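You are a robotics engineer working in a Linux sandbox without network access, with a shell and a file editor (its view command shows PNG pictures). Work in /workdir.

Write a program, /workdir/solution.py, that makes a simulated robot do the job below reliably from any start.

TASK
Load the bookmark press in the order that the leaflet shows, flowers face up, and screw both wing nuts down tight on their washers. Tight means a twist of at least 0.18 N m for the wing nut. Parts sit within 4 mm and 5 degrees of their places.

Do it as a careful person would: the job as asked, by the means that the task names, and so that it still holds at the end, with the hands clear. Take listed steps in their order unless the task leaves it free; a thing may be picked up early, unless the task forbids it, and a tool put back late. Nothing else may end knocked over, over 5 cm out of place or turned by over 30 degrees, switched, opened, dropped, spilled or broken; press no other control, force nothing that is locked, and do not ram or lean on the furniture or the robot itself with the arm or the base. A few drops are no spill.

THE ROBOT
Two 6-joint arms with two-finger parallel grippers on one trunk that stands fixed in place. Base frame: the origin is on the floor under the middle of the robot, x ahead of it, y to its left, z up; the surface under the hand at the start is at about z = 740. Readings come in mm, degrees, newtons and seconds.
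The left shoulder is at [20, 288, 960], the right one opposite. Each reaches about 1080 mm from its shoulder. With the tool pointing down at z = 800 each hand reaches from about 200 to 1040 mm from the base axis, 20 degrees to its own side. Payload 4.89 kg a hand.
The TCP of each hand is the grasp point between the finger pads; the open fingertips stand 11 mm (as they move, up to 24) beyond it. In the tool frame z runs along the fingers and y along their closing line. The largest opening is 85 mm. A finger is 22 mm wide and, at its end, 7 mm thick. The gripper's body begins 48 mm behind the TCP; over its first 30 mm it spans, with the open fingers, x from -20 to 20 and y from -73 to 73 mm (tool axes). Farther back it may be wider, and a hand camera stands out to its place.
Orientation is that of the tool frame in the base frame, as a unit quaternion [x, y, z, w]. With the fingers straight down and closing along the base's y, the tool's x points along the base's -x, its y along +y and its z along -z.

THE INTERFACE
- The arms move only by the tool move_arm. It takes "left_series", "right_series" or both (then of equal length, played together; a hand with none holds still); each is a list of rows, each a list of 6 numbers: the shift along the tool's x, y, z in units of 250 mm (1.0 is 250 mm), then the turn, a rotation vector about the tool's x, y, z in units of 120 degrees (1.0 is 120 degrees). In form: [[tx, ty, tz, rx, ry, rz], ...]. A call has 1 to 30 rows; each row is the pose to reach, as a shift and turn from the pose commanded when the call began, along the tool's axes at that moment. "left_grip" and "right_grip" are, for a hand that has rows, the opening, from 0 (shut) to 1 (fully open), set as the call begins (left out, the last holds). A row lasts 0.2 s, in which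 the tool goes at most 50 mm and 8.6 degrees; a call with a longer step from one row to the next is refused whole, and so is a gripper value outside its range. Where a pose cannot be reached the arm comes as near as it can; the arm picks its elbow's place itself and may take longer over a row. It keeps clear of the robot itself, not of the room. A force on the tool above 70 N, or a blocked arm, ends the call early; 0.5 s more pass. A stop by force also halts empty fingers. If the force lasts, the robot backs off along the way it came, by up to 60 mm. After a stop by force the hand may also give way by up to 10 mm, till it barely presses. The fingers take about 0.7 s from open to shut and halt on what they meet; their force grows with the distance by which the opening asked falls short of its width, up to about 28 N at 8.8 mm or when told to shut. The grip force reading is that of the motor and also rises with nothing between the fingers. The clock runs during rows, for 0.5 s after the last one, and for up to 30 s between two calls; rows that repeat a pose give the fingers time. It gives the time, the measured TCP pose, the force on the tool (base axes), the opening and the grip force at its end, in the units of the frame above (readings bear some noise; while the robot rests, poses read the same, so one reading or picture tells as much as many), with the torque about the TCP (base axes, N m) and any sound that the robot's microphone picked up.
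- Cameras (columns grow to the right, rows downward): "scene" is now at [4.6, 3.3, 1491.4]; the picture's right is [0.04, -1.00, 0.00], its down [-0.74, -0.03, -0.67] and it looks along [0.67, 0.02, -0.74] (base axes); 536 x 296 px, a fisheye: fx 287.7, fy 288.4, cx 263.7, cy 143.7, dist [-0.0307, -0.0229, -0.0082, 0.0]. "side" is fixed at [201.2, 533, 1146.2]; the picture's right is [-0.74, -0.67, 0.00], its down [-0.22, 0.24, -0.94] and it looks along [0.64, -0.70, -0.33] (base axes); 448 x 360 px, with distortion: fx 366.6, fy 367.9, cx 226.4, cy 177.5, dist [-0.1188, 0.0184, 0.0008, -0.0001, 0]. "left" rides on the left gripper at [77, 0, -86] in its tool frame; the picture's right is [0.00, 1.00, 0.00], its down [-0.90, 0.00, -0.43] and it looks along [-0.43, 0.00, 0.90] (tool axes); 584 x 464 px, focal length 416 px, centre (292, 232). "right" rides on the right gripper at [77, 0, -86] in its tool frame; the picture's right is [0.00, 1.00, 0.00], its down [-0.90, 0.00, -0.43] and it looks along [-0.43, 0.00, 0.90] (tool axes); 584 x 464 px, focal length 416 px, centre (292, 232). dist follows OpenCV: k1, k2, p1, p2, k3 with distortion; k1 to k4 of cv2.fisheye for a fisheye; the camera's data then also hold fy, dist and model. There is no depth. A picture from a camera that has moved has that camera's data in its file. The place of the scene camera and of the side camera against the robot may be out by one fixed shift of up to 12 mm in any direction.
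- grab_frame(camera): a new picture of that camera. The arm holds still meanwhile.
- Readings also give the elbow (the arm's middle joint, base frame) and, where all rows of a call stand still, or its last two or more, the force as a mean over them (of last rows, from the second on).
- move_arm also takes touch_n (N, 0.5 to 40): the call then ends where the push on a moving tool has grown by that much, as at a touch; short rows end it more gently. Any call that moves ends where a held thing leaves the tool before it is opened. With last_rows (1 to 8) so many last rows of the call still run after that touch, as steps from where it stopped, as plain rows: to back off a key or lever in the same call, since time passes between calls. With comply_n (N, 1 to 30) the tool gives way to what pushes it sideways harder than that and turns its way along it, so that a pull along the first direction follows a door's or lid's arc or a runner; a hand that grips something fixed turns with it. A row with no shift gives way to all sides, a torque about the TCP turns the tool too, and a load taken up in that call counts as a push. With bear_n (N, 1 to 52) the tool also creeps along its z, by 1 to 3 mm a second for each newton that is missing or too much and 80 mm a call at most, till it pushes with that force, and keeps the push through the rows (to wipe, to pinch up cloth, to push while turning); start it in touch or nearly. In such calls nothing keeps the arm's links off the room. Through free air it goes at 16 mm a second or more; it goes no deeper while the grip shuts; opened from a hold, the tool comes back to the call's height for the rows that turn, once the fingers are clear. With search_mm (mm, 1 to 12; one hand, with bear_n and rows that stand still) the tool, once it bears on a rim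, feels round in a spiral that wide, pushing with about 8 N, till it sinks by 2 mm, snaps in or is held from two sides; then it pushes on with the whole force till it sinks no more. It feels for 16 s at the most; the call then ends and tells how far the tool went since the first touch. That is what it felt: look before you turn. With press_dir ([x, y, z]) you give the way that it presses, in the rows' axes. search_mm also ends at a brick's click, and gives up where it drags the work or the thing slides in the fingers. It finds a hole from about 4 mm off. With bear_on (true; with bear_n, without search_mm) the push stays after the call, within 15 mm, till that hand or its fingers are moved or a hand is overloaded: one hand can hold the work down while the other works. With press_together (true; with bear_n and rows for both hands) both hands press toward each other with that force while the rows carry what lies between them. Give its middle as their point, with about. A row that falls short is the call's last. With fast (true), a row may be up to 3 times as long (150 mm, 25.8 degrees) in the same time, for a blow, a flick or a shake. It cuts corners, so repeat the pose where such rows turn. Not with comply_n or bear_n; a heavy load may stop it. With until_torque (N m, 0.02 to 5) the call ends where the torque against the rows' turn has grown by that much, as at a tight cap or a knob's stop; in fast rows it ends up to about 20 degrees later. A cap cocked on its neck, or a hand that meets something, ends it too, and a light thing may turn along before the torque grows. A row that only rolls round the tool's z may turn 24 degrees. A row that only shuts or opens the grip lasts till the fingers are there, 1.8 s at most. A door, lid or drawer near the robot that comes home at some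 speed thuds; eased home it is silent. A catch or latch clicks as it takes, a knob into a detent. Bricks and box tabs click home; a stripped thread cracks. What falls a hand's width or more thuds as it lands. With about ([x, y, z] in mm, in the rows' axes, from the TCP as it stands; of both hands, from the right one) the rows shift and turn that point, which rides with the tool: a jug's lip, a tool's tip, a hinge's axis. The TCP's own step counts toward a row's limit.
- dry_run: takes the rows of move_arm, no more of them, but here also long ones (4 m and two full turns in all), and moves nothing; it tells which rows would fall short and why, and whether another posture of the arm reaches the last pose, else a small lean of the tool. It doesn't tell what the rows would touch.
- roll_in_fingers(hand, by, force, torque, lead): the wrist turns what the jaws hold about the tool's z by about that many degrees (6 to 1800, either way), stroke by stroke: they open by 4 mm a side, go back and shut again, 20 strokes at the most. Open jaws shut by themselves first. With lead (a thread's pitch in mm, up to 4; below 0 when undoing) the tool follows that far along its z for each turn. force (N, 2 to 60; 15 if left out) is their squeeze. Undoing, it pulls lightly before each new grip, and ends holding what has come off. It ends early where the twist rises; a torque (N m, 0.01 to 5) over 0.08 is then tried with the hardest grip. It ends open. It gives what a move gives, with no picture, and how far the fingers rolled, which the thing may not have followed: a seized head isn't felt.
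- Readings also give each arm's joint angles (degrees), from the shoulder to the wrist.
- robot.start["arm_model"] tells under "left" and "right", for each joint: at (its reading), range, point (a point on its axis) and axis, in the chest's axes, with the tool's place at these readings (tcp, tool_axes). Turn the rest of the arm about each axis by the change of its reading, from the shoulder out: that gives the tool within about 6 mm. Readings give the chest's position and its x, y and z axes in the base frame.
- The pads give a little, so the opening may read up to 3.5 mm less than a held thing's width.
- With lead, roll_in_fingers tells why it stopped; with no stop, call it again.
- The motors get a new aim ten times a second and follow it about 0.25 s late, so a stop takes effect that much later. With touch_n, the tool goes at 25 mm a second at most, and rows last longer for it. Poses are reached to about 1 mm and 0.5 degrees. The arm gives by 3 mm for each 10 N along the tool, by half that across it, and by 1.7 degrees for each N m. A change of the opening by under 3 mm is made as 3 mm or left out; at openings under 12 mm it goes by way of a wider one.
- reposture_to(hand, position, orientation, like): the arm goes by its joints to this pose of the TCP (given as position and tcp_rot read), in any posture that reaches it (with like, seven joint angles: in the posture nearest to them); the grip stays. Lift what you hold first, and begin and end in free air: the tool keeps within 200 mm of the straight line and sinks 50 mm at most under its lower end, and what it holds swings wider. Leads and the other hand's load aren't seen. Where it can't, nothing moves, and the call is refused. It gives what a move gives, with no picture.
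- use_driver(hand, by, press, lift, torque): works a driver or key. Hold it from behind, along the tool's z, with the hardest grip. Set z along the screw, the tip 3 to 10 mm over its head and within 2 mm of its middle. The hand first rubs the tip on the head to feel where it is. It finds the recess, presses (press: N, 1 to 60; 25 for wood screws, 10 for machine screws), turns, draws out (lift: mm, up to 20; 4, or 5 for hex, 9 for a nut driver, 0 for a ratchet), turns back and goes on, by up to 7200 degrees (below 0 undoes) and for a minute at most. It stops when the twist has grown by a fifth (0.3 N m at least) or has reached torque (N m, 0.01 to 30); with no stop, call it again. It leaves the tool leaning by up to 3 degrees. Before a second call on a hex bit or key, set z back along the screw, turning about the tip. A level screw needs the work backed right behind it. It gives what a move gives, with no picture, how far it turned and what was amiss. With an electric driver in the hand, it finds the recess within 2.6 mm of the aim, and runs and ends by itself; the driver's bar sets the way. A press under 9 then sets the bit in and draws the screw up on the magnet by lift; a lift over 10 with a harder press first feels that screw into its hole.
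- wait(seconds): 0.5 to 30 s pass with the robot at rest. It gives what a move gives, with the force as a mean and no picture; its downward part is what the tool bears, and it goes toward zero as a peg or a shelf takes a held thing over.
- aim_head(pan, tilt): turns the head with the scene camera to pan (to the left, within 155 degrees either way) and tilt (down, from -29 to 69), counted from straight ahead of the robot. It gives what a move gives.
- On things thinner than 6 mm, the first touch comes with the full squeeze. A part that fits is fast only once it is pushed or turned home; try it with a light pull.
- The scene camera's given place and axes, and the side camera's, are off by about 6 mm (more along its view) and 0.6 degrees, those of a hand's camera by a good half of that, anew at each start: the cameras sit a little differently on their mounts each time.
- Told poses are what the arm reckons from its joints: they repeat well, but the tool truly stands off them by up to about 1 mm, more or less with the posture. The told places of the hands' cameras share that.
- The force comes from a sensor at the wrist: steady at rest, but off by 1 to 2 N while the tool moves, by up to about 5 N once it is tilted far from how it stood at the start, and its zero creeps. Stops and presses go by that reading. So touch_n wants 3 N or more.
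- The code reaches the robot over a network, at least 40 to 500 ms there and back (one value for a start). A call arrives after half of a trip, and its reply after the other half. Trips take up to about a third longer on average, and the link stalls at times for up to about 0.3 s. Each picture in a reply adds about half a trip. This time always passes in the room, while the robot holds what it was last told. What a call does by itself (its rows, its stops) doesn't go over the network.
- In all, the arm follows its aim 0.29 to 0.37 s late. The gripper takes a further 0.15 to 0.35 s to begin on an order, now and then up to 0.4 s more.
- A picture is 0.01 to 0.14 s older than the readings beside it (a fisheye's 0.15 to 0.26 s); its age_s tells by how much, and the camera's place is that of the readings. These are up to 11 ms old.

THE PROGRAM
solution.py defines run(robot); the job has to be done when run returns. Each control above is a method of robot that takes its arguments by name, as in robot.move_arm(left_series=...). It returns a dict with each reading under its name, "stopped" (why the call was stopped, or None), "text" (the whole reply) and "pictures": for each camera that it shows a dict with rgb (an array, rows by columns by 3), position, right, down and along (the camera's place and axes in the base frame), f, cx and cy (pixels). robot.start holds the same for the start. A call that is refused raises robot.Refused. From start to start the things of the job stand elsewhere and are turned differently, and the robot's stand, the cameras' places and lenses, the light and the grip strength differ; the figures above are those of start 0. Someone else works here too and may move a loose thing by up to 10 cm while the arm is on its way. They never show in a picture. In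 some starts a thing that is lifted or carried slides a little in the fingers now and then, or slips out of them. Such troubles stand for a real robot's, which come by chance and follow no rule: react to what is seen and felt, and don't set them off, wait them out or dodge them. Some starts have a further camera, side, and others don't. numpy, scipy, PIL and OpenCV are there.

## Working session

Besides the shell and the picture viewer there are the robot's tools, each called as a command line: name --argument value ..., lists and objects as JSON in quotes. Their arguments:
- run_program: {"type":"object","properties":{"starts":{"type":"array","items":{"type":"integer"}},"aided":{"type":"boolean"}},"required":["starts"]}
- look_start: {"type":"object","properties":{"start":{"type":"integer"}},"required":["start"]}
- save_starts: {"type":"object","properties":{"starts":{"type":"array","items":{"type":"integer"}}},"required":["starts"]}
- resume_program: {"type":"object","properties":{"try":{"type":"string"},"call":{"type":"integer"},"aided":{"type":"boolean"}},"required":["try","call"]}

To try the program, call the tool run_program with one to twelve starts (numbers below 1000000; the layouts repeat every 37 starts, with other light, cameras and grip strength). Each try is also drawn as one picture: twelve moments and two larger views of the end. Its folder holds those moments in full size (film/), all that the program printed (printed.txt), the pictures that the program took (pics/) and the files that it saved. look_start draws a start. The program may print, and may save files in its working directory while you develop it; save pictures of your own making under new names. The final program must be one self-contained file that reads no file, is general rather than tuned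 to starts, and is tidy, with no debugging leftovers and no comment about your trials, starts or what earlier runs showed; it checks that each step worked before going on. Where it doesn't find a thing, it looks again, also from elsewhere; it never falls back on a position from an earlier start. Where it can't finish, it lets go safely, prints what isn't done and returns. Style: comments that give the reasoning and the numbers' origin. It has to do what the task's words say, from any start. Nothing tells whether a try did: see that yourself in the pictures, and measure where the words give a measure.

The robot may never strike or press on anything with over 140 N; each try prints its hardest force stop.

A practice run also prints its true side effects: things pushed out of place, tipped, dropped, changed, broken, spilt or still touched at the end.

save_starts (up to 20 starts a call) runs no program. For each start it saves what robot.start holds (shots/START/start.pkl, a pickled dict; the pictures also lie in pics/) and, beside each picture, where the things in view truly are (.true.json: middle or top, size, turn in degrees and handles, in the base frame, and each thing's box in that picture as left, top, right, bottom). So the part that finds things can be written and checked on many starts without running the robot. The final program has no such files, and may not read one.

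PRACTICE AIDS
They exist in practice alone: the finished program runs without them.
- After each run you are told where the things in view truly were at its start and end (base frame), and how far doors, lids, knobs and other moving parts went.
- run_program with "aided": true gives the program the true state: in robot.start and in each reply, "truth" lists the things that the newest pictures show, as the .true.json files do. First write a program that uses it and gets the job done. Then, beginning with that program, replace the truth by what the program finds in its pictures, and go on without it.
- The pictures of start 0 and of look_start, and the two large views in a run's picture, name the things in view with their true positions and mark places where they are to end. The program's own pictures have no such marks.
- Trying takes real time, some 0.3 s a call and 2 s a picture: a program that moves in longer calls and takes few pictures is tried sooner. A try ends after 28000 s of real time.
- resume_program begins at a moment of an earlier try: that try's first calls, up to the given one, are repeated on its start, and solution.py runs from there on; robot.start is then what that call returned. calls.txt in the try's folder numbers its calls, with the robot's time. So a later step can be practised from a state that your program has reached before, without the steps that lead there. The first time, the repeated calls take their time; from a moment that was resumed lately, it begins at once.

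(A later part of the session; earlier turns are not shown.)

```bash
cd /workdir && ls -la . src dev runs && wc -l src/*.py && cat src/a_core.py
```

```text
.:
total 100
drwxr-xr-x  9 agent agent  4096 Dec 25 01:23 .
drwxr-xr-x 22 root  root   4096 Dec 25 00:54 ..
drwxr-xr-x  2 agent agent  4096 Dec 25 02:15 dev
drwxr-xr-x  2 agent agent  4096 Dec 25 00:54 pics
drwxr-xr-x 21 agent agent  4096 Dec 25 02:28 runs
drwxr-xr-x 39 agent agent  4096 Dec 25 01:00 shots
-rw-r--r--  1 agent agent 58855 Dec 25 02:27 solution.py
drwxr-xr-x  2 agent agent  4096 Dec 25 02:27 src
drwxr-xr-x  3 agent agent  4096 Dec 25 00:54 start0
drwxr-xr-x  2 agent agent  4096 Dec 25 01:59 tmp

dev:
total 96
drwxr-xr-x 2 agent agent 4096 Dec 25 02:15 .
drwxr-xr-x 9 agent agent 4096 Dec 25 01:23 ..
-rw-r--r-- 1 agent agent 3082 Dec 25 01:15 cal0.py
-rw-r--r-- 1 agent agent 2640 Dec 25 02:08 data.py
-rw-r--r-- 1 agent agent  651 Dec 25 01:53 e1.py
-rw-r--r-- 1 agent agent 1602 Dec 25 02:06 e2.py
-rw-r--r-- 1 agent agent 1480 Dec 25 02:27 e3.py
-rw-r--r-- 1 agent agent 2053 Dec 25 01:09 lib0.py
-rwxr-xr-x 1 agent agent  445 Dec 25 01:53 mk.sh
-rw-r--r-- 1 agent agent  725 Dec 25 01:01 mont.py
-rw-r--r-- 1 agent agent 1210 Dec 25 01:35 mounts.pkl
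-rw-r--r-- 1 agent agent 1339 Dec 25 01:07 reach.py
-rw-r--r-- 1 agent agent 2788 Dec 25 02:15 rec.py
-rw-r--r-- 1 agent agent  209 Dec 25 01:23 t1.py
-rw-r--r-- 1 agent agent 1825 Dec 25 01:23 t2.py
-rw-r--r-- 1 agent agent  763 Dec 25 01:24 t3.py
-rw-r--r-- 1 agent agent 1859 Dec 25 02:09 t4.py
-rw-r--r-- 1 agent agent  181 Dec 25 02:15 t5.py
-rw-r--r-- 1 agent agent  729 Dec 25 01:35 t6.py
-rw-r--r-- 1 agent agent 2352 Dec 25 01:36 t7.py
-rw-r--r-- 1 agent agent  966 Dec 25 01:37 t8.py
-rw-r--r-- 1 agent agent  422 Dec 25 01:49 t9.py
-rw-r--r-- 1 agent agent  803 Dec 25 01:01 tab.py
-rw-r--r-- 1 agent agent  310 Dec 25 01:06 truth.py

runs:
total 84
drwxr-xr-x 21 agent agent 4096 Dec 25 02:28 .
drwxr-xr-x  9 agent agent 4096 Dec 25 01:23 ..
drwxr-xr-x  4 agent agent 4096 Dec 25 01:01 003_start0
drwxr-xr-x  4 agent agent 4096 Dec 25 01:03 004_start0
drwxr-xr-x  4 agent agent 4096 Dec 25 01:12 005_start0
drwxr-xr-x  4 agent agent 4096 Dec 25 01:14 006_start0
drwxr-xr-x  4 agent agent 4096 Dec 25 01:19 007_start3
drwxr-xr-x  4 agent agent 4096 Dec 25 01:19 007_start4
drwxr-xr-x  4 agent agent 4096 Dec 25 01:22 008_start1
drwxr-xr-x  4 agent agent 4096 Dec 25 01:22 008_start16
drwxr-xr-x  4 agent agent 4096 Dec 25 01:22 008_start21
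drwxr-xr-x  4 agent agent 4096 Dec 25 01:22 008_start34
drwxr-xr-x  4 agent agent 4096 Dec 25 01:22 008_start5
drwxr-xr-x  4 agent agent 4096 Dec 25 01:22 008_start8
drwxr-xr-x  4 agent agent 4096 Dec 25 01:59 009_start25
drwxr-xr-x  4 agent agent 4096 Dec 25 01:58 009_start6
drwxr-xr-x  4 agent agent 4096 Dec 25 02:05 010_start6
drwxr-xr-x  4 agent agent 4096 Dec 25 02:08 011_start6
drwxr-xr-x  4 agent agent 4096 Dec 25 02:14 012_start6
drwxr-xr-x  4 agent agent 4096 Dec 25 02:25 013_start6
drwxr-xr-x  4 agent agent 4096 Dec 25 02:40 014_start6

src:
total 68
drwxr-xr-x 2 agent agent  4096 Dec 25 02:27 .
drwxr-xr-x 9 agent agent  4096 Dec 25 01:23 ..
-rw-r--r-- 1 agent agent 12659 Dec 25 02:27 a_core.py
-rw-r--r-- 1 agent agent 23534 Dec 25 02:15 b_vision.py
-rw-r--r-- 1 agent agent  2323 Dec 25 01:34 c_calibrate.py
-rw-r--r-- 1 agent agent  4090 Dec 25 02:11 d_bench.py
-rw-r--r-- 1 agent agent  8266 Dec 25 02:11 e_job.py
  261 src/a_core.py
  461 src/b_vision.py
   42 src/c_calibrate.py
   86 src/d_bench.py
  177 src/e_job.py
 1027 total
"""Load a bookmark press as its leaflet shows and screw the wing nuts tight.

Lengths are in mm and angles in degrees, in the base frame unless said otherwise.
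"""
import functools
import itertools

import cv2
import numpy as np
from scipy import ndimage
from scipy.optimize import least_squares
from scipy.spatial.transform import Rotation

# ---------------------------------------------------------------------------------------------
# The kit. Heights count from the table top.
# ---------------------------------------------------------------------------------------------
TABLE = 740.0                    # as the task gives it; a fingertip's touch refines it per hand
LENGTH, WIDTH = 176.0, 54.0      # base, blotters, cards and top board share one outline
STUD_SPAN = 73.0                 # studs and holes lie this far to either side of the middle
STUD_TOP = 81.0
HOLE_RADIUS = 4.2
REST_TOP, REST_BAR_TOP = 9.0, 7.0    # battens that carry the sheets, and their cross bars
BLOTTERS = ("white", "pink", "blue", "green")
SHEETS = BLOTTERS + ("card",)
SIZE = {**{kind: (LENGTH, WIDTH, 3.9) for kind in SHEETS},
        "board": (LENGTH, WIDTH, 14.0), "base": (LENGTH, WIDTH, 16.0),
        "washer": (22.0, 22.0, 6.0), "nut": (37.0, 16.0, 18.0), "stud": (6.0, 6.0, STUD_TOP)}

# ---------------------------------------------------------------------------------------------
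# The robot. Link lengths are those of arm_model, the camera's mount that of the task's text.
# ---------------------------------------------------------------------------------------------
UPPER_ARM, FOREARM, SIDE_OFFSET, WRIST_LINK, TOOL_LENGTH = 425.0, 392.0, 134.0, 100.0, 242.0
OPEN = 85.0
DOWN = np.diag([-1.0, 1.0, -1.0])    # tool axes with the fingers down and the camera nearest
CAMERA_AT = np.array([76.8, 0.0, -86.3])
CAMERA_AXES = Rotation.from_euler("ZYX", [90, 0, -25.46], degrees=True).as_matrix()
TRAVEL_Z = TABLE + STUD_TOP + 50     # fingertips (24 below the TCP) clear the studs by 26


class Trouble(Exception):
    """A step went wrong in a way that a fresh look and another go may mend."""


def unit(angle):
    """Level unit vector at this heading."""
    return np.array([np.cos(np.radians(angle)), np.sin(np.radians(angle))])


def heading(vector):
    return np.degrees(np.arctan2(vector[1], vector[0]))


def half_turn(angle):
    """The angle brought into -90..90: every part of the kit looks the same after half a turn."""
    return (angle + 90.0) % 180.0 - 90.0


def tip_length(opening):
    """How far the fingertips stand beyond the TCP; measured by touching the table."""
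    return float(np.interp(opening, [0, 10, 22, 40, 54, 66, 85],
                           [23.8, 24.2, 24.1, 22.4, 20.0, 17.4, 10.6]))


@functools.cache
def skin(opening):
    """Points on the gripper and its camera, in tool axes. The task's text gives the fingers' and
    the body's measures; the links between them and the camera's case are estimates."""
    half, tip = opening / 2, tip_length(opening)
    # Cross sections from the tips back: z, half the width in x, inner and outer y.
    sections = np.array([[tip, 11, half, half + 7], [tip - 33, 11, half, half + 8],
                         [tip - 49, 14, half, half + 31], [-48, 20, 0, half + 31],
                         [-70, 20, 0, max(62, half + 31)], [-90, 38, 0, 66], [-150, 45, 0, 45]])
    points = [(x, y, z) for x in np.linspace(50, 100, 11) for y in np.linspace(-22, 22, 9)
              for z in (-74, -95)]
    for z in np.arange(tip, -150, -5.0):
        wide, inner, outer = (np.interp(-z, -sections[:, 0], sections[:, k]) for k in (1, 2, 3))
        points += [(x, side * y, z) for x in np.linspace(-wide, wide, 7)
                   for y in np.linspace(inner, outer, 8) for side in (1, -1)]
    return np.array(points)


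# A pose is [x, y, z, yaw, lean_x, lean_y]: the tool is turned by yaw about the vertical, and then
# leant so that the fingers point toward (lean_x, lean_y) by that many degrees. Blending such
# poses never winds the last joint the wrong way round.
def make_pose(xy, z, yaw=0.0, lean=(0.0, 0.0)):
    return np.array([xy[0], xy[1], z, yaw, lean[0], lean[1]], float)


def raised(pose, height):
    return pose + [0, 0, height, 0, 0, 0]


def axes_of(pose):
    lean = Rotation.from_rotvec([pose[5], -pose[4], 0.0], degrees=True)
    return (lean * Rotation.from_euler("z", pose[3], degrees=True)).as_matrix() @ DOWN


def pose_of(position, axes):
    z = axes[:, 2]
    lean = z[:2] / max(np.hypot(z[0], z[1]), 1e-9) * np.degrees(np.arccos(min(1.0, -z[2])))
    upright = Rotation.from_rotvec([-lean[1], lean[0], 0.0], degrees=True).as_matrix() @ axes
    return np.array([*position, heading(-upright[:, 0]), *lean])


class Hand:
    """One arm: what it reads, what it was last told, and how it is moved."""

    def __init__(self, robot, side):
        self.robot, self.side = robot, side
        chest = np.array(robot.start["chest position"], float)
        self.root = chest + robot.start["arm_model"][side]["point"][0]
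        self.table = TABLE               # the table's height in this arm's own reckoning
        self.mount_error = np.zeros(6)   # of the camera, in its own axes (mm, degrees)
        self.table_colour = None
        self.held, self.hold = None, None    # the part in the fingers, and its pose in tool axes
        self.parked = False
        self.read(robot.start)
        self.aim = self.pose.copy()

    def read(self, reply):
        self.position = np.array(reply[self.side + "_position"], float)
        self.axes = Rotation.from_quat(reply[self.side + "_tcp_rot"]).as_matrix()
        self.pose = pose_of(self.position, self.axes)
        self.gap = reply[self.side + "_finger_gap"]
        self.force = np.array(reply.get(self.side + "_mean force", reply[self.side + "_ft_force"]))
        self.torque = np.array(reply[self.side + "_torque"], float)

    # -- reach ----------------------------------------------------------------------------------
    def spare_reach(self, pose):
        """How much farther the arm could stretch at this pose; below 0 it is out of reach."""
        tool = axes_of(pose)[:, 2]
        wrist = pose[:3] - TOOL_LENGTH * tool - self.root
        inward = -np.sign(self.root[1])
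        plane = heading(wrist) - inward * np.degrees(np.arcsin(SIDE_OFFSET / np.hypot(*wrist[:2])))
        ahead, across = np.append(unit(plane), 0.0), np.append(unit(plane + 90), 0.0)
        link = np.cross(tool, across)
        wrist = wrist - WRIST_LINK * link / np.linalg.norm(link)
        # With the elbow bent by less than 15 degrees the arm follows its aim poorly.
        longest = (UPPER_ARM + FOREARM) * np.cos(np.radians(15 / 2))
        return longest - np.hypot(wrist @ ahead, wrist[2])

    def outward(self, xy):
        """Level direction from this arm's root to a place."""
        return unit(heading(np.asarray(xy[:2]) - self.root[:2]))

    def drawn_in(self, pose):
        """The pose, drawn toward the arm's root as far as it takes to reach it."""
        pose = pose.copy()
        while (spare := self.spare_reach(pose)) < -0.5:
            pose[:2] += spare * self.outward(pose)
        return pose

    # -- motion ---------------------------------------------------------------------------------
    def _call(self, poses, opening=None, **stops):
        """One move_arm call through these poses. Returns why it was stopped, or None."""
        axes, rows = axes_of(self.aim), []
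        for pose in poses:
            turn = Rotation.from_matrix(axes.T @ axes_of(pose)).as_rotvec(degrees=True)
            rows.append([*(axes.T @ (pose[:3] - self.aim[:3]) / 250), *(turn / 120)])
        call = {self.side + "_series": np.array(rows).tolist(), **stops}
        if opening is not None:
            call[self.side + "_grip"] = float(np.clip(opening / OPEN, 0, 1))
        reply = self.robot.move_arm(**call)
        self.read(reply)
        self.parked = False
        # The joints stick and slip by about 0.6 mm, so the pose that was ordered is the better
        # guess of the next call's origin, unless the call was cut short or fell short.
        miss = self.pose - poses[-1]
        if reply["stopped"] or np.abs(miss[:3]).max() > 4 or np.abs(miss[3:]).max() > 1.5:
            self.aim = self.pose.copy()
        else:
            self.aim = poses[-1] + 0.25 * miss
        return reply["stopped"]

    def move(self, *waypoints, step=40.0, turn=8.0, rest=1, opening=None, **stops):
        """Go straight from waypoint to waypoint, by at most step mm and turn degrees a row."""
        poses, last = [], self.aim
        for pose in waypoints:
            way = pose - last
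            count = max(np.linalg.norm(way[:3]) / step,
                        (abs(way[3]) + np.linalg.norm(way[4:])) / turn, 1)
            poses += [self.drawn_in(last + way * share)
                      for share in np.linspace(0, 1, int(np.ceil(count)) + 1)[1:]]
            poses.append(poses[-1])    # or the arm cuts the corner
            last = pose
        poses += [poses[-1]] * rest
        for first in range(0, len(poses), 30):
            if stopped := self._call(poses[first:first + 30], opening, **stops):
                return stopped
        return None

    def go(self, *waypoints, **how):
        """A move through free air: a stop on the way is trouble."""
        if stopped := self.move(*waypoints, **how):
            raise Trouble(stopped)

    def travel(self, pose, height=TRAVEL_Z, **how):
        """Go up to the height if need be, across, and down to the pose."""
        start, end = self.aim.copy(), pose.copy()
        start[2], end[2] = max(start[2], height), max(end[2], height)
        self.go(*([start] if start[2] > self.aim[2] + 1 else []), end,
                *([pose] if end[2] > pose[2] + 1 else []), **how)

    def settle(self, pose, within=0.3):
        """Go to a pose nearby, and make up for what the sticking joints leave undone."""
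        order = pose.copy()
        for _ in range(5):
            self.go(order, step=10, rest=2)
            miss = pose - self.pose
            # A turn of 0.2 degrees moves a sheet's holes by a quarter of a millimetre.
            if np.linalg.norm(miss[:2]) < within and abs(miss[3]) < 0.7 * within:
                break
            order += 0.7 * miss

    def feel(self, pose, step=2.0, force=3.5):
        """Creep to a pose. Returns whether something was touched on the way."""
        return self.move(pose, step=step, touch_n=force) is not None

    def grip(self, opening):
        """Open or shut the fingers and wait for them: 0.7 s of travel after 0.75 s of delay."""
        self._call([self.aim] * 6, opening)
        return self.gap

    def park(self):
        """Out of the other arm's way, above everything on the table."""
        if not self.parked:
            xy = self.root[:2] + [480, -np.sign(self.root[1]) * 60] + [0, -130]
            self.travel(make_pose(xy, TABLE + 280), rest=0)
            self.parked = True

    # -- what it holds --------------------------------------------------------------------------
    def take(self, thing):
        """Note that this part is in the fingers, just where it is now."""
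        self.held = thing.kind
        self.hold = self.axes.T @ (thing.place[:3] - self.position), self.axes.T @ turn_of(thing.place)

    def load(self):
        """The held part where it should be now."""
        angles = Rotation.from_matrix(self.axes @ self.hold[1]).as_euler("xyz", degrees=True)
        return Thing(self.held, [*(self.position + self.axes @ self.hold[0]), *angles])

    def pose_for(self, xy, z, yaw):
        """The pose that has the held part level, its underside's middle at this place."""
        axes = turn_of([0, 0, 0, 0, 0, yaw]) @ self.hold[1].T
        return pose_of(np.array([*xy, z]) - axes @ self.hold[0], axes)

    # -- the camera -----------------------------------------------------------------------------
    def look(self):
        return View(self, self.robot.grab_frame(camera=self.side)["pictures"][self.side])

    def viewpoint(self, target, distance, yaw=0.0, row=165):
        """A pose that shows the target this far off, in a row above the fingers (rows 297 on).
        The tool leans outward only as far as the reach demands."""
        ray = CAMERA_AXES @ [0, (row - 232) / 416, 1]
        in_tool = CAMERA_AT + distance * ray / np.linalg.norm(ray)
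        for lean in range(0, 41, 4):
            pose = make_pose((0, 0), 0, yaw, lean * self.outward(target))
            pose[:3] = target - axes_of(pose) @ in_tool
            if self.spare_reach(pose) >= 0:
                break
        return self.drawn_in(pose)
```

```bash
cd /workdir && cat src/b_vision.py
```

```text
# ---------------------------------------------------------------------------------------------
# Seeing
# ---------------------------------------------------------------------------------------------
# Colours as (log G, log R/G, log B/G) less the same of the table top. Taken so, they hold under
# any lamp and camera: the two ratios to about 0.03, the brightness to about 0.2.
COLOURS = {"table": (0, 0, 0), "shade": (-0.55, 0, 0), "rest": (-1.05, 0.33, -0.22),
           "white": (0.57, -0.07, 0.11), "pink": (0.14, 0.24, 0.22), "blue": (0.24, -0.36, 0.35),
           "green": (0.33, -0.28, -0.17), "card": (-0.21, 0.21, -0.25),
           "board": (0.14, 0.14, -0.22), "base": (-0.44, 0.28, -0.37),
           "washer": (-0.3, 0.23, -0.86), "nut": (-0.1, -0.08, 0.19), "dark": (-1.5, -0.08, 0.15)}
ALIKE = {"card": ("card", "board", "base"), "board": ("board", "card"), "base": ("base", "card"),
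         "white": ("white", "nut")}    # what light and shade may turn a colour into
COLOUR_SPREAD = np.array([0.2, 0.05, 0.06], np.float32)
WORK_AREA = np.array([[570.0, -680.0], [1130.0, 420.0]])    # the table as far as the hands reach
HUB_TOP, HUB_RADIUS, BORE_RADIUS = 9.0, 6.5, 3.2            # the wing nut's flat top
STUD_END_RADIUS = 2.1


class Thing:
    """A part where it was seen: place is [x, y, z, roll, pitch, yaw] of its underside's middle."""

    def __init__(self, kind, place, quality=1.0):
        self.kind, self.place, self.quality = kind, np.array(place, float), quality

    xy = property(lambda self: self.place[:2])
    z = property(lambda self: self.place[2])
    yaw = property(lambda self: self.place[5])
    top = property(lambda self: self.place[2] + SIZE[self.kind][2])

    def world(self, local):
        """Points that are given in the part's own frame."""
        return np.asarray(local, float) @ turn_of(self.place).T + self.place[:3]

    def corners(self, margin=0.0):
        length, width, height = SIZE[self.kind]
        half = np.array([length, width, 0]) / 2 + margin
        return self.world(box_corners(-half, half + [0, 0, height]))

    def distance(self, points):
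        """Level distance of points from the part's outline; below 0 inside."""
        way = np.asarray(points)[..., :2] - self.xy
        if self.kind in ("washer", "stud"):
            return np.linalg.norm(way, axis=-1) - SIZE[self.kind][0] / 2
        beyond = np.abs(way @ np.column_stack([unit(self.yaw), unit(self.yaw + 90)]))
        beyond = beyond - np.array(SIZE[self.kind][:2]) / 2
        return np.linalg.norm(np.maximum(beyond, 0), axis=-1) + np.minimum(beyond.max(-1), 0)

    def clearance(self, points):
        """How near these points come to the part, or to the space under it."""
        return np.hypot(np.maximum(self.distance(points), 0),
                        np.maximum(points[:, 2] - self.top, 0)).min()


def turn_of(place):
    return Rotation.from_euler("xyz", place[3:], degrees=True).as_matrix()


def grid(low, high, pitch):
    """Level grid of points, indexed [x, y]."""
    return np.stack(np.meshgrid(np.arange(low[0], high[0], pitch),
                                np.arange(low[1], high[1], pitch), indexing="ij"), -1)


def at_height(xy, z):
    xy = np.asarray(xy, float)
    return np.concatenate([xy, np.full(xy.shape[:-1] + (1,), z)], -1)


def box_corners(low, high):
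    return np.array(list(itertools.product(*zip(low, high))), float)


def read_at(image, pixels, mode=cv2.INTER_LINEAR):
    """The image's values at an array of pixels of any shape; 0 outside the picture."""
    pixels = np.clip(pixels, -9, 9999).astype(np.float32)
    rows = pixels if pixels.ndim == 3 else pixels.reshape(-1, 1, 2)
    return cv2.remap(image, rows, None, mode).reshape(pixels.shape[:-1] + image.shape[2:])


class View:
    """A hand camera's picture, with the camera's place corrected by the hand's calibration."""

    def __init__(self, hand, picture):
        self.hand, self.rgb = hand, np.ascontiguousarray(picture["rgb"][..., :3])
        self.focal = picture["f"]
        self.centre = np.array([picture["cx"], picture["cy"]]) - 0.5
        self.table, self.tcp = hand.table, hand.position.copy()
        # The camera's axes come with one more digit than the tool's quaternion.
        told = np.column_stack([picture["right"], picture["down"], picture["along"]])
        self.tool_axes = Rotation.from_matrix(told).as_matrix() @ CAMERA_AXES.T
        self.mount(hand.mount_error)
        self.clear = np.ones(self.rgb.shape[:2], np.uint8)    # pixels that the fingers don't hide
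        half, tip = hand.gap / 2, tip_length(hand.gap)
        pad = box_corners((-12, half - 1, tip - 40), (12, half + 8.5, tip + 1))
        link = box_corners((-16, half + 1, tip - 62), (16, half + 22, tip - 30))
        knuckle = box_corners((-20, half + 5, tip - 75), (20, half + 45, tip - 55))
        for side in (1, -1):
            self.hide(self.tcp + np.vstack([pad, link, knuckle]) * [1, side, 1] @ self.tool_axes.T)
        self._classify()

    def mount(self, error):
        nominal = self.tool_axes @ CAMERA_AXES
        self.position = self.tcp + self.tool_axes @ CAMERA_AT + nominal @ error[:3]
        self.axes = nominal @ Rotation.from_rotvec(error[3:], degrees=True).as_matrix()

    def anew(self):
        """The same view, with what has been learnt since about the camera and the table."""
        self.table = self.hand.table
        self.mount(self.hand.mount_error)
        return self

    def project(self, points):
        local = (np.asarray(points) - self.position) @ self.axes
        return local[..., :2] / np.maximum(local[..., 2:], 1.0) * self.focal + self.centre

    def on_plane(self, pixels, z):
        """Where the rays of these pixels meet the level plane at height z."""
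        flat = (np.asarray(pixels, float) - self.centre) / self.focal
        rays = np.concatenate([flat, np.ones_like(flat[..., :1])], -1) @ self.axes.T
        return self.position + rays * (z - self.position[2]) / np.minimum(rays[..., 2:], -0.05)

    def hide(self, points):
        """Count the pixels behind the hull of these points as unseen."""
        pixels = np.clip(self.project(points), -5000, 5000).astype(np.int32)
        cv2.fillConvexPoly(self.clear, cv2.convexHull(pixels), 0)

    def sees(self, points):
        return read_at(self.clear, self.project(points), cv2.INTER_NEAREST) > 0

    def _classify(self):
        """Take the colours against the table's, and name each pixel after the nearest."""
        logs = np.log(cv2.GaussianBlur(self.rgb.astype(np.float32), (0, 0), 0.8) + 4)
        tones = np.dstack([logs[..., 1], logs[..., 0] - logs[..., 1], logs[..., 2] - logs[..., 1]])
        spots = at_height(grid(*WORK_AREA, 4), self.table)
        samples = read_at(tones, self.project(spots))[self.sees(spots)]
        colour = self.hand.table_colour
        if colour is None:
            # The first view is of the table's middle, where the commonest hue is its own.
            count, *edges = np.histogram2d(samples[:, 1], samples[:, 2], 100, [[-1, 1]] * 2)
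            best = np.unravel_index(ndimage.gaussian_filter(count, 1).argmax(), count.shape)
            colour = np.array([0, edges[0][best[0]] + 0.01, edges[1][best[1]] + 0.01])
        for _ in range(2):
            alike = samples[np.abs(samples[:, 1:] - colour[1:]).max(1) < 0.04]
            if len(alike) > 100:
                colour = np.array([np.percentile(alike[:, 0], 60), *np.median(alike[:, 1:], 0)])
        if self.hand.table_colour is None:
            self.hand.table_colour = colour
        # The exposure changes by up to a quarter between pictures; more than that is shade.
        colour[0] = np.clip(colour[0], *(self.hand.table_colour[0] + np.array([-0.25, 0.25])))
        self.tones = tones - colour.astype(np.float32)
        scaled = self.tones / COLOUR_SPREAD
        centres = np.array(list(COLOURS.values()), np.float32) / COLOUR_SPREAD
        self.labels = ((centres ** 2).sum(1) - 2 * scaled @ centres.T).argmin(-1).astype(np.uint8)
        # Edges are sought in hue above all, as shade has none of its own.
        linear = cv2.GaussianBlur(self.rgb.astype(np.float32), (0, 0), 0.7)
        linear /= np.exp(colour[0] + np.array([colour[1], 0, colour[2]])).astype(np.float32)
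        self.contrast = np.dstack([linear.mean(2) * 0.7, (linear[..., 0] - linear[..., 1]) * 2,
                                   (linear[..., 2] - linear[..., 1]) * 2])

    def shows(self, points, *names):
        """Whether each point is in sight and has one of these colours."""
        labels = read_at(self.labels, self.project(points), cv2.INTER_NEAREST)
        return np.isin(labels, [list(COLOURS).index(name) for name in names]) & self.sees(points)

    def tone(self, points):
        return read_at(self.tones, self.project(points))

    def ground(self, z, pitch):
        """A grid at height z over the part of the work area that is in the picture."""
        rows, columns = self.clear.shape
        corners = self.on_plane(box_corners((0, 0), (columns, rows)), z)[:, :2]
        low = np.clip(corners.min(0), WORK_AREA[0], WORK_AREA[1] - 10)
        return at_height(grid(low, np.clip(corners.max(0), low + 10, WORK_AREA[1]), pitch), z)


# An outline gives, for an eye in the part's own frame, a list of edges: (points, tangents).
def line_edge(start, end, count):
    start, end = np.array(start, float), np.array(end, float)
    return np.linspace(start, end, count), np.tile(end - start, (count, 1))


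def ring_edge(middle, radius, count, angles=(0, 360)):
    angles = np.radians(np.linspace(*angles, count, endpoint=False))
    spokes = np.column_stack([np.cos(angles), np.sin(angles), np.zeros(count)])
    return np.array(middle) + radius * spokes, np.cross([0, 0, 1], spokes)


def slab_outline(kind, holes=False):
    """Two long and two short sides, then the holes. A side that faces the eye ends at its lower
    edge. The wooden parts have their edges rounded off."""
    thickness, bevel = SIZE[kind][2], {"base": 0.35, "board": 0.25}.get(kind, 0.1)

    def outline(eye):
        x, y = LENGTH / 2 - bevel, WIDTH / 2 - bevel
        edges = []
        for sign in (1, -1):
            z = bevel if sign * eye[1] > y else thickness - bevel
            edges.append(line_edge((4 - x, sign * y, z), (x - 4, sign * y, z), 44))
        for sign in (1, -1):
            z = bevel if sign * eye[0] > x else thickness - bevel
            edges.append(line_edge((sign * x, 4 - y, z), (sign * x, y - 4, z), 20))
        for sign in (1, -1) if holes else ():
            edges.append(ring_edge((sign * STUD_SPAN, 0, thickness), HOLE_RADIUS, 20))
        return edges
    return outline


def washer_outline(_eye):
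    """The rim of the top face, which is rounded off by 0.3 mm; the side is too dark to tell."""
    return [ring_edge((0, 0, SIZE["washer"][2]), SIZE["washer"][0] / 2 - 0.3, 48)]


def nut_outline(_eye):
    """The hub's top with its bore, and the flanks of the flat tops of the two wings."""
    height = SIZE["nut"][2]
    wings = [line_edge((11.5 * end, 1.4 * side, height), (16 * end, 1.4 * side, height), 5)
             for end in (1, -1) for side in (1, -1)]
    return [ring_edge((0, 0, HUB_TOP), BORE_RADIUS, 24), ring_edge((0, 0, HUB_TOP), HUB_RADIUS, 24),
            tuple(np.vstack(part) for part in zip(*wings))]


def stud_outline(_eye):
    """A stud from above: the outer and the inner edge of the chamfer at its end."""
    return [ring_edge((0, 0, STUD_TOP - 1), SIZE["stud"][0] / 2, 32),
            ring_edge((0, 0, STUD_TOP), STUD_END_RADIUS, 20)]


def flanks_outline(lowest):
    """A stud from aside: its two flanks from this height up, and its flat end."""
    def outline(eye):
        feet = [SIZE["stud"][0] / 2 * unit(heading(eye) + side) for side in (90, -90)]
        return [*(line_edge((*foot, lowest), (*foot, STUD_TOP - 2), 16) for foot in feet),
                ring_edge((0, 0, STUD_TOP), STUD_END_RADIUS, 20)]
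    return outline


def fit_outline(view, outline, place, free, reaches):
    """Shift and turn an outline (the numbers of place that are listed in free) onto the edges in
    the picture, sought within fewer and fewer pixels. Returns the place, and for each of the
    outline's edges the share that is in sight and the share of that which was found."""
    place, free = np.array(place, float), list(free)

    def pixels_of(points, values):
        place[free] = values
        return view.project(points @ turn_of(place).T + place[:3])

    for reach in reaches:
        edges = outline(turn_of(place).T @ (view.position - place[:3]))
        points, tangents = (np.vstack(part) for part in zip(*edges))
        start = place[free]
        pixels = pixels_of(points, start)
        normals = (pixels_of(points + 0.01 * tangents, start) - pixels) @ [[0, 1], [-1, 0]]
        normals /= np.linalg.norm(normals, axis=1, keepdims=True) + 1e-9
        steps = np.arange(-reach - 1, reach + 1.1, 0.5)
        lines = pixels[:, None] + normals[:, None] * steps[:, None]
        seen = read_at(view.clear, lines, cv2.INTER_NEAREST).all(1)
        profile = read_at(view.contrast, lines, cv2.INTER_CUBIC)
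        slope = np.linalg.norm(profile[:, 2:] - profile[:, :-2], axis=2)
        best, each = slope[:, 1:-1].argmax(1) + 1, np.arange(len(points))
        before, peak, after = (slope[each, best + k] for k in (-1, 0, 1))
        # The grain of a picture makes slopes of up to 0.03.
        found = seen & (peak >= np.maximum(before, after)) & (peak > 0.035)
        shift = steps[best + 1] + 0.25 * (before - after) / (before - 2 * peak + after - 1e-9)

        def misses(values):
            return ((pixels_of(points, values) - pixels) * normals).sum(1) - shift

        if found.sum() < 3 * len(free):
            found[:] = False
            break
        # The weak pull toward the start settles whatever the visible edges leave open.
        place[free] = least_squares(
            lambda values: np.append(misses(values)[found], 0.03 * (values - start)), start,
            loss="cauchy", f_scale=max(0.4, reach / 5), max_nfev=15).x
        found &= np.abs(misses(place[free])) < 1.0
    cuts = np.cumsum([len(edge[0]) for edge in edges])[:-1]
    seen = np.array([part.mean() for part in np.split(seen, cuts)])
    found = np.array([part.mean() for part in np.split(found, cuts)])
    return place, seen, found / np.maximum(seen, 1e-6)


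def peaks(score, least, apart):
    """Indices of the local maxima of at least this score, best first."""
    spots = np.argwhere((score >= least) & (score == ndimage.maximum_filter(score, apart)))
    return sorted(map(tuple, spots), key=lambda spot: -score[spot])


def distinct(things, apart):
    """Of things that were seen at one place, the best."""
    kept = []
    for thing in sorted(things, key=lambda thing: -thing.quality):
        if all(np.linalg.norm(thing.xy - other.xy) > apart for other in kept):
            kept.append(thing)
    return kept


def face_of(view, slab):
    """The kind that a slab's top face looks like, and whether it bears flowers or carving."""
    local = grid((-84, -24), (85, 25), 3)
    points = slab.world(at_height(local, SIZE[slab.kind][2]))
    x, y = np.abs(local[..., 0]), np.abs(local[..., 1])
    tones, seen = view.tone(points) / COLOUR_SPREAD, view.sees(points)
    margin, middle = seen & (y > 17), seen & (x < 50) & (y < 10)
    if min(margin.sum(), middle.sum()) < 40:
        return None, False
    tone = np.median(tones[margin], 0)
    share = (np.linalg.norm(tones[middle] - tone, axis=1) > 2.2).mean()
    adorned = share > 0.2
    # Card and board are much alike in colour, but only the board is carved.
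    names = [name for name in COLOURS if name not in (("card", "base") if adorned else ("board",))]
    return min(names, key=lambda name: np.linalg.norm(tone - COLOURS[name] / COLOUR_SPREAD)), adorned


def holes_show(view, slab):
    """Whether a hole is in sight, and all those in sight are dark against the slab."""
    verdicts = []
    for x in (STUD_SPAN, -STUD_SPAN):
        inner, outer = (slab.world(ring_edge((x, 0, SIZE[slab.kind][2]), radius, 12)[0])
                        for radius in (1.5, 8))
        if view.sees(outer).all():
            darker = np.median(view.tone(outer)[:, 0]) - view.tone(inner)[:, 0].mean()
            verdicts.append(darker > 0.4 and view.shows(outer, *ALIKE.get(slab.kind, [slab.kind])).mean() > 0.8)
    return bool(verdicts) and all(verdicts)


def studs_show(view, slab):
    """Whether bare metal stands out of this slab at both holes."""
    for x in (STUD_SPAN, -STUD_SPAN):
        height = min(view.table + STUD_TOP - slab.top, 20)
        shank = slab.world(line_edge((x, 0, 0), (x, 0, height), 9)[0] + [0, 0, SIZE[slab.kind][2]])
        if not view.sees(shank).all():
            return False
        if view.shows(shank, "nut", "white", "table", "shade", "washer").mean() < 0.5:
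            return False
    return True


@functools.cache
def slab_kernel(angle, pitch):
    """Weights for a slab's colour: wanted just inside its outline, unwanted just outside. The
    two ends count as much as the two long sides."""
    local = grid((-102, -102), (103, 103), pitch) @ np.array([unit(angle), unit(angle + 90)]).T
    beyond = np.abs(local) - [LENGTH / 2, WIDTH / 2]
    kernel = 0
    for across, along in ((0, 1), (1, 0)):
        for low, high, weight in ((-9, -1, 0.5), (2, 9, -0.5)):
            band = (low < beyond[..., across]) & (beyond[..., across] < high) & (beyond[..., along] < 0)
            kernel = kernel + band * weight / band.sum()
    return kernel.astype(np.float32)


def find_slabs(view, kind, underside):
    """Slabs of a kind that lie level at about this height. Their size in the picture tells the
    height itself."""
    thickness, pitch = SIZE[kind][2], 3.0
    ground = view.ground(underside + thickness, pitch)
    mask = view.shows(ground, kind).astype(np.float32)
    if mask.sum() * pitch ** 2 < 0.1 * LENGTH * WIDTH:
        return []
    mask = np.maximum(mask, 0.7 * view.shows(ground, *ALIKE.get(kind, ())), dtype=np.float32)
    angles = range(-90, 90, 4)
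    scores = [cv2.filter2D(mask, -1, slab_kernel(angle, pitch), borderType=cv2.BORDER_CONSTANT)
              for angle in angles]
    things = []
    for spot in peaks(np.max(scores, 0), 0.35, 15)[:8]:
        angle = angles[np.argmax([score[spot] for score in scores])]
        per_mm = view.focal / np.linalg.norm(ground[spot] - view.position)
        place, seen, found = fit_outline(
            view, slab_outline(kind), [*ground[spot][:2], underside, 0, 0, angle],
            (0, 1, 2, 5), (6 * per_mm, 3 * per_mm, 3, 2))
        slab, in_sight = Thing(kind, place, (seen * found).mean() + 0.1 * per_mm), seen > 0.3
        if (in_sight[:2].all() and in_sight[2:].any() and found[in_sight].min() > 0.4
                and abs(slab.z - underside) < 25 and face_of(view, slab)[0] == kind):
            things.append(slab)
    return distinct(things, 30)


def ring_score(image, pitch, rings):
    """Sum of the image's means over rings (inner radius, outer radius, weight) about each pixel."""
    radius = np.linalg.norm(grid((-16, -16), (16.1, 16.1), pitch), axis=-1)
    masks = [((radius >= inner) & (radius < outer), weight) for inner, outer, weight in rings]
    kernel = sum(mask * weight / mask.sum() for mask, weight in masks)
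    return cv2.filter2D(image.astype(np.float32), -1, kernel.astype(np.float32))


def find_washers(view, underside):
    """Washers: a ring of brass around a darker bore."""
    ground = view.ground(underside + SIZE["washer"][2], 1.0)
    tone = view.tone(ground)
    # Glints bleach the brass in places, so its lack of blue counts by degrees.
    brass = np.clip((-tone[..., 2] - 0.35) / 0.3, 0, 1) * view.sees(ground)
    bore = ring_score(tone[..., 0], 1.0, [(0, 2.5, -1), (5.5, 9, 1)])
    things = []
    for spot in peaks(ring_score(brass, 1.0, [(4.5, 10, 1), (13, 16, -1)]), 0.35, 15)[:8]:
        per_mm = view.focal / np.linalg.norm(ground[spot] - view.position)
        place, seen, found = fit_outline(view, washer_outline, [*ground[spot][:2], underside, 0, 0, 0],
                                         (0, 1), (3 * per_mm, 3, 2))
        middle = np.clip(np.rint(place[:2] - ground[0, 0, :2]), 0, np.array(bore.shape) - 1)
        if seen[0] > 0.5 and found[0] > 0.6 and bore[tuple(middle.astype(int))] > 0.25:
            things.append(Thing("washer", place, seen[0] * found[0] + 0.1 * per_mm))
    return distinct(things, 12)


def wing_heading(view, place):
    """The heading at which the two wing tops stand out most from what lies beside them."""
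    angles = np.arange(-90, 90, 3)
    along = np.concatenate([np.arange(11.5, 16.5), -np.arange(11.5, 16.5)])[:, None]

    def shine(aside):
        spots = np.array([place[:2] + along * unit(a) + aside * unit(a + 90) for a in angles])
        tone = view.tone(at_height(spots, place[2] + SIZE["nut"][2]))
        return (tone[..., 0] + 2 * tone[..., 2]).mean(1)

    score = shine(0) - (shine(3.5) + shine(-3.5)) / 2
    return angles[score.argmax()], score.max()


def find_nuts(view, underside):
    """Wing nuts: a ring of bare metal, bluer than the table, around a dark bore."""
    ground = view.ground(underside + HUB_TOP, 1.0)
    tone = view.tone(ground)
    metal = view.shows(ground, "nut", "white")
    bright = ring_score(tone[..., 0], 1.0, [(0, 2.5, -1), (4, 6, 1)])
    alone = ring_score(metal, 1.0, [(4, 6, 1), (10, 16, -1)])
    things = []
    for spot in peaks(np.minimum(bright, 0.5) * alone * (bright > 0.2), 0.09, 11)[:8]:
        per_mm = view.focal / np.linalg.norm(ground[spot] - view.position)
        place = np.array([*ground[spot][:2], underside, 0, 0, 0])
        place[5], wings = wing_heading(view, place)
        place, seen, found = fit_outline(view, nut_outline, place, (0, 1, 5),
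                                         (max(1.5, 1.2 * per_mm), 1.5))
        if wings > 0.2 and seen.min() > 0.45 and found.min() > 0.4 and found.mean() > 0.6:
            things.append(Thing("nut", place, (seen * found).mean() + 0.1 * per_mm))
    return distinct(things, 12)


def find_loose(view, kind):
    """The parts of a kind that lie about, on the table or on the rests."""
    if kind in ("washer", "nut"):
        return (find_washers if kind == "washer" else find_nuts)(view, view.table)
    slabs = find_slabs(view, kind, view.table + (REST_TOP if kind in SHEETS else 0))
    return [slab for slab in slabs if holes_show(view, slab)]


def find_stud(view, stud, within):
    """Where the end of a stud is that the camera looks down on, sought this far from where it is
    thought to be; None if it doesn't show."""
    shifts = at_height(grid((-within, -within), (within + 0.1, within + 0.1), 0.25), 0).reshape(-1, 1, 3)
    score = 0
    for points, _ in stud_outline(None):
        spokes = at_height(points[:, :2] / np.linalg.norm(points[0, :2]), 0)
        outer, inner = (read_at(view.contrast, view.project(stud.world(points + step * spokes) + shifts))
                        for step in (0.3, -0.3))
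        # The root lets a faint edge all round count for more than a strong piece of one.
        score += np.sqrt(np.linalg.norm(outer - inner, axis=-1)).sum(1)
    place = stud.place + np.append(shifts[score.argmax(), 0], [0, 0, 0])
    place, _, found = fit_outline(view, stud_outline, place, (0, 1), (1.5, 1.5))
    print("stud", (place - stud.place)[:2], found, score.max(), np.median(score))
    return place[:2] if found[0] > 0.55 else None
```

```bash
cd /workdir && cat src/c_calibrate.py src/d_bench.py
```

```text
def match_patch(template, view, middle, reach, pitch):
    """The pixel at which a view shows the middle of this top view of a patch, or None."""
    half = (len(template) - 1) / 2 * pitch + reach
    area = at_height(middle[:2] + grid((-half, -half), (half + 0.01, half + 0.01), pitch), middle[2])
    match = cv2.matchTemplate(read_at(view.rgb, view.project(area), cv2.INTER_CUBIC), template,
                              cv2.TM_CCOEFF_NORMED)
    i, j = np.unravel_index(match.argmax(), match.shape)
    if match[i, j] < 0.9 or min(i, j) == 0 or max(i, j) == len(match) - 1:
        return None
    between = [0.5 * (a - c) / (a - 2 * b + c) for a, b, c in (match[i - 1:i + 2, j],
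                                                                 match[i, j - 1:j + 2])]
    return view.project(middle + [*((np.array([i, j]) + between) * pitch - reach), 0])


def fit_mount(views, blotter):
    """The camera's mounting error that makes all views agree on where the blotter's three flowers
    are, and what misfit is left, in pixels. The first view is the pattern for the others."""
    pitch, error = 0.4, views[0].hand.mount_error
    flowers = at_height([blotter.xy + along * unit(blotter.yaw) for along in (-36, 0, 36)],
                        blotter.z + SIZE[blotter.kind][2])
    patch = at_height(grid((-16, -16), (16.01, 16.01), pitch), 0)
    for reach in (14, 4):
        sightings = []
        for number, flower in enumerate(flowers):
            template = read_at(views[0].rgb, views[0].project(flower + patch), cv2.INTER_CUBIC)
            pixels = [(view, match_patch(template, view, flower, reach, pitch)) for view in views]
            sightings += [(view, number, pixel) for view, pixel in pixels if pixel is not None]

        def misses(values):
            for view in views:
                view.mount(values[:6])
            flowers[:, :2] = values[6:].reshape(-1, 2)
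            return np.concatenate([view.project(flowers[number]) - pixel
                                   for view, number, pixel in sightings])

        if any(sum(seen is view for seen, _, _ in sightings) < 2 for view in views):
            return error, np.inf
        values = least_squares(misses, np.append(error, flowers[:, :2])).x
        error, misfit = values[:6], misses(values).std()
    return error, misfit


# ---------------------------------------------------------------------------------------------
# What is known of the table
# ---------------------------------------------------------------------------------------------
class Press(Thing):
    """The base, with what has been put on it so far."""

    def __init__(self):
        super().__init__("base", np.zeros(6))
        self.layers = ["base"]
        self.fittings = {1: [], -1: []}    # washer and nut on the stud at either end

    top = property(lambda self: self.z + sum(SIZE[kind][2] for kind in self.layers))

    def stud(self, end):
        return Thing("stud", [*(self.xy + end * STUD_SPAN * unit(self.yaw)), self.z, 0, 0, 0])

    def seen_at(self, slab, table):
        """Take over a sighting of the top layer, so that the two ends keep their names."""
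        self.place = np.array([*slab.xy, table, 0, 0, self.yaw + half_turn(slab.yaw - self.yaw)])

    def find_in(self, view, layers=None):
        """The top layer, if the view shows it with the studs through it."""
        *lower, kind = layers or self.layers
        underside = view.table + sum(SIZE[layer][2] for layer in lower)
        return next((slab for slab in find_slabs(view, kind, underside)
                     if abs(slab.z - underside) < 10 and studs_show(view, slab)), None)


class Bench:
    """The loose parts, the press, and where the table is bare."""
    PITCH = 3.0

    def __init__(self):
        self.loose, self.press = [], Press()
        self.cells = grid(*WORK_AREA, self.PITCH)
        self.bare = np.zeros(self.cells.shape[:2], bool)

    def map_table(self, views):
        bare = np.any([view.shows(at_height(self.cells, view.table), "table", "shade")
                       for view in views], 0)
        # The floor can have the table's colour, but the table's wooden rim parts the two.
        patches = ndimage.label(ndimage.binary_opening(bare, iterations=2))[0]
        self.bare = patches == np.bincount(patches[patches > 0]).argmax()

    def room(self, without=()):
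        """For each cell, how far off the nearest thing is, if these parts were gone."""
        bare = self.bare.copy()
        for thing in without:
            # A part's top and its shadow lie up to 15 mm beside its outline in the views.
            bare |= thing.distance(self.cells) < 15
        for thing in self.loose + [self.press]:
            if thing not in without:
                bare &= thing.distance(self.cells) > 0
        return ndimage.distance_transform_edt(np.pad(bare, 1))[1:-1, 1:-1] * self.PITCH

    def at_cells(self, values, xy):
        return read_at(values.astype(np.float32), ((xy - WORK_AREA[0]) / self.PITCH)[..., ::-1])

    def take_stock(self, views):
        """Find everything anew. Returns whether the press was seen."""
        self.map_table(views)
        tops = [(top, view.table) for view in views if (top := self.press.find_in(view))]
        if tops:
            self.press.seen_at(*max(tops, key=lambda sighting: sighting[0].quality))
        self.loose = []
        for kind in SHEETS + ("board", "washer", "nut"):
            things = [thing for view in views for thing in find_loose(view, kind)]
            apart = 12 if kind in ("washer", "nut") else 45
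            self.loose += [thing for thing in distinct(things, apart)
                           if not tops or self.press.distance(thing.xy) > 6]
        return bool(tops)

    def all(self, *kinds):
        return [thing for thing in self.loose if thing.kind in kinds]

    def clearance(self, pose, opening, without=()):
        """How near the gripper comes to any part but these."""
        points = pose[:3] + skin(opening) @ axes_of(pose).T
        points = points[points[:, 2] < TRAVEL_Z + 20]
        things = [thing for thing in self.loose if thing not in without]
        if self.press not in without:
            things += [self.press, self.press.stud(1), self.press.stud(-1)]
        near = [thing for thing in things if thing.distance(pose[:2]) < 200]
        return min([thing.clearance(points) for thing in near], default=100.0)
```

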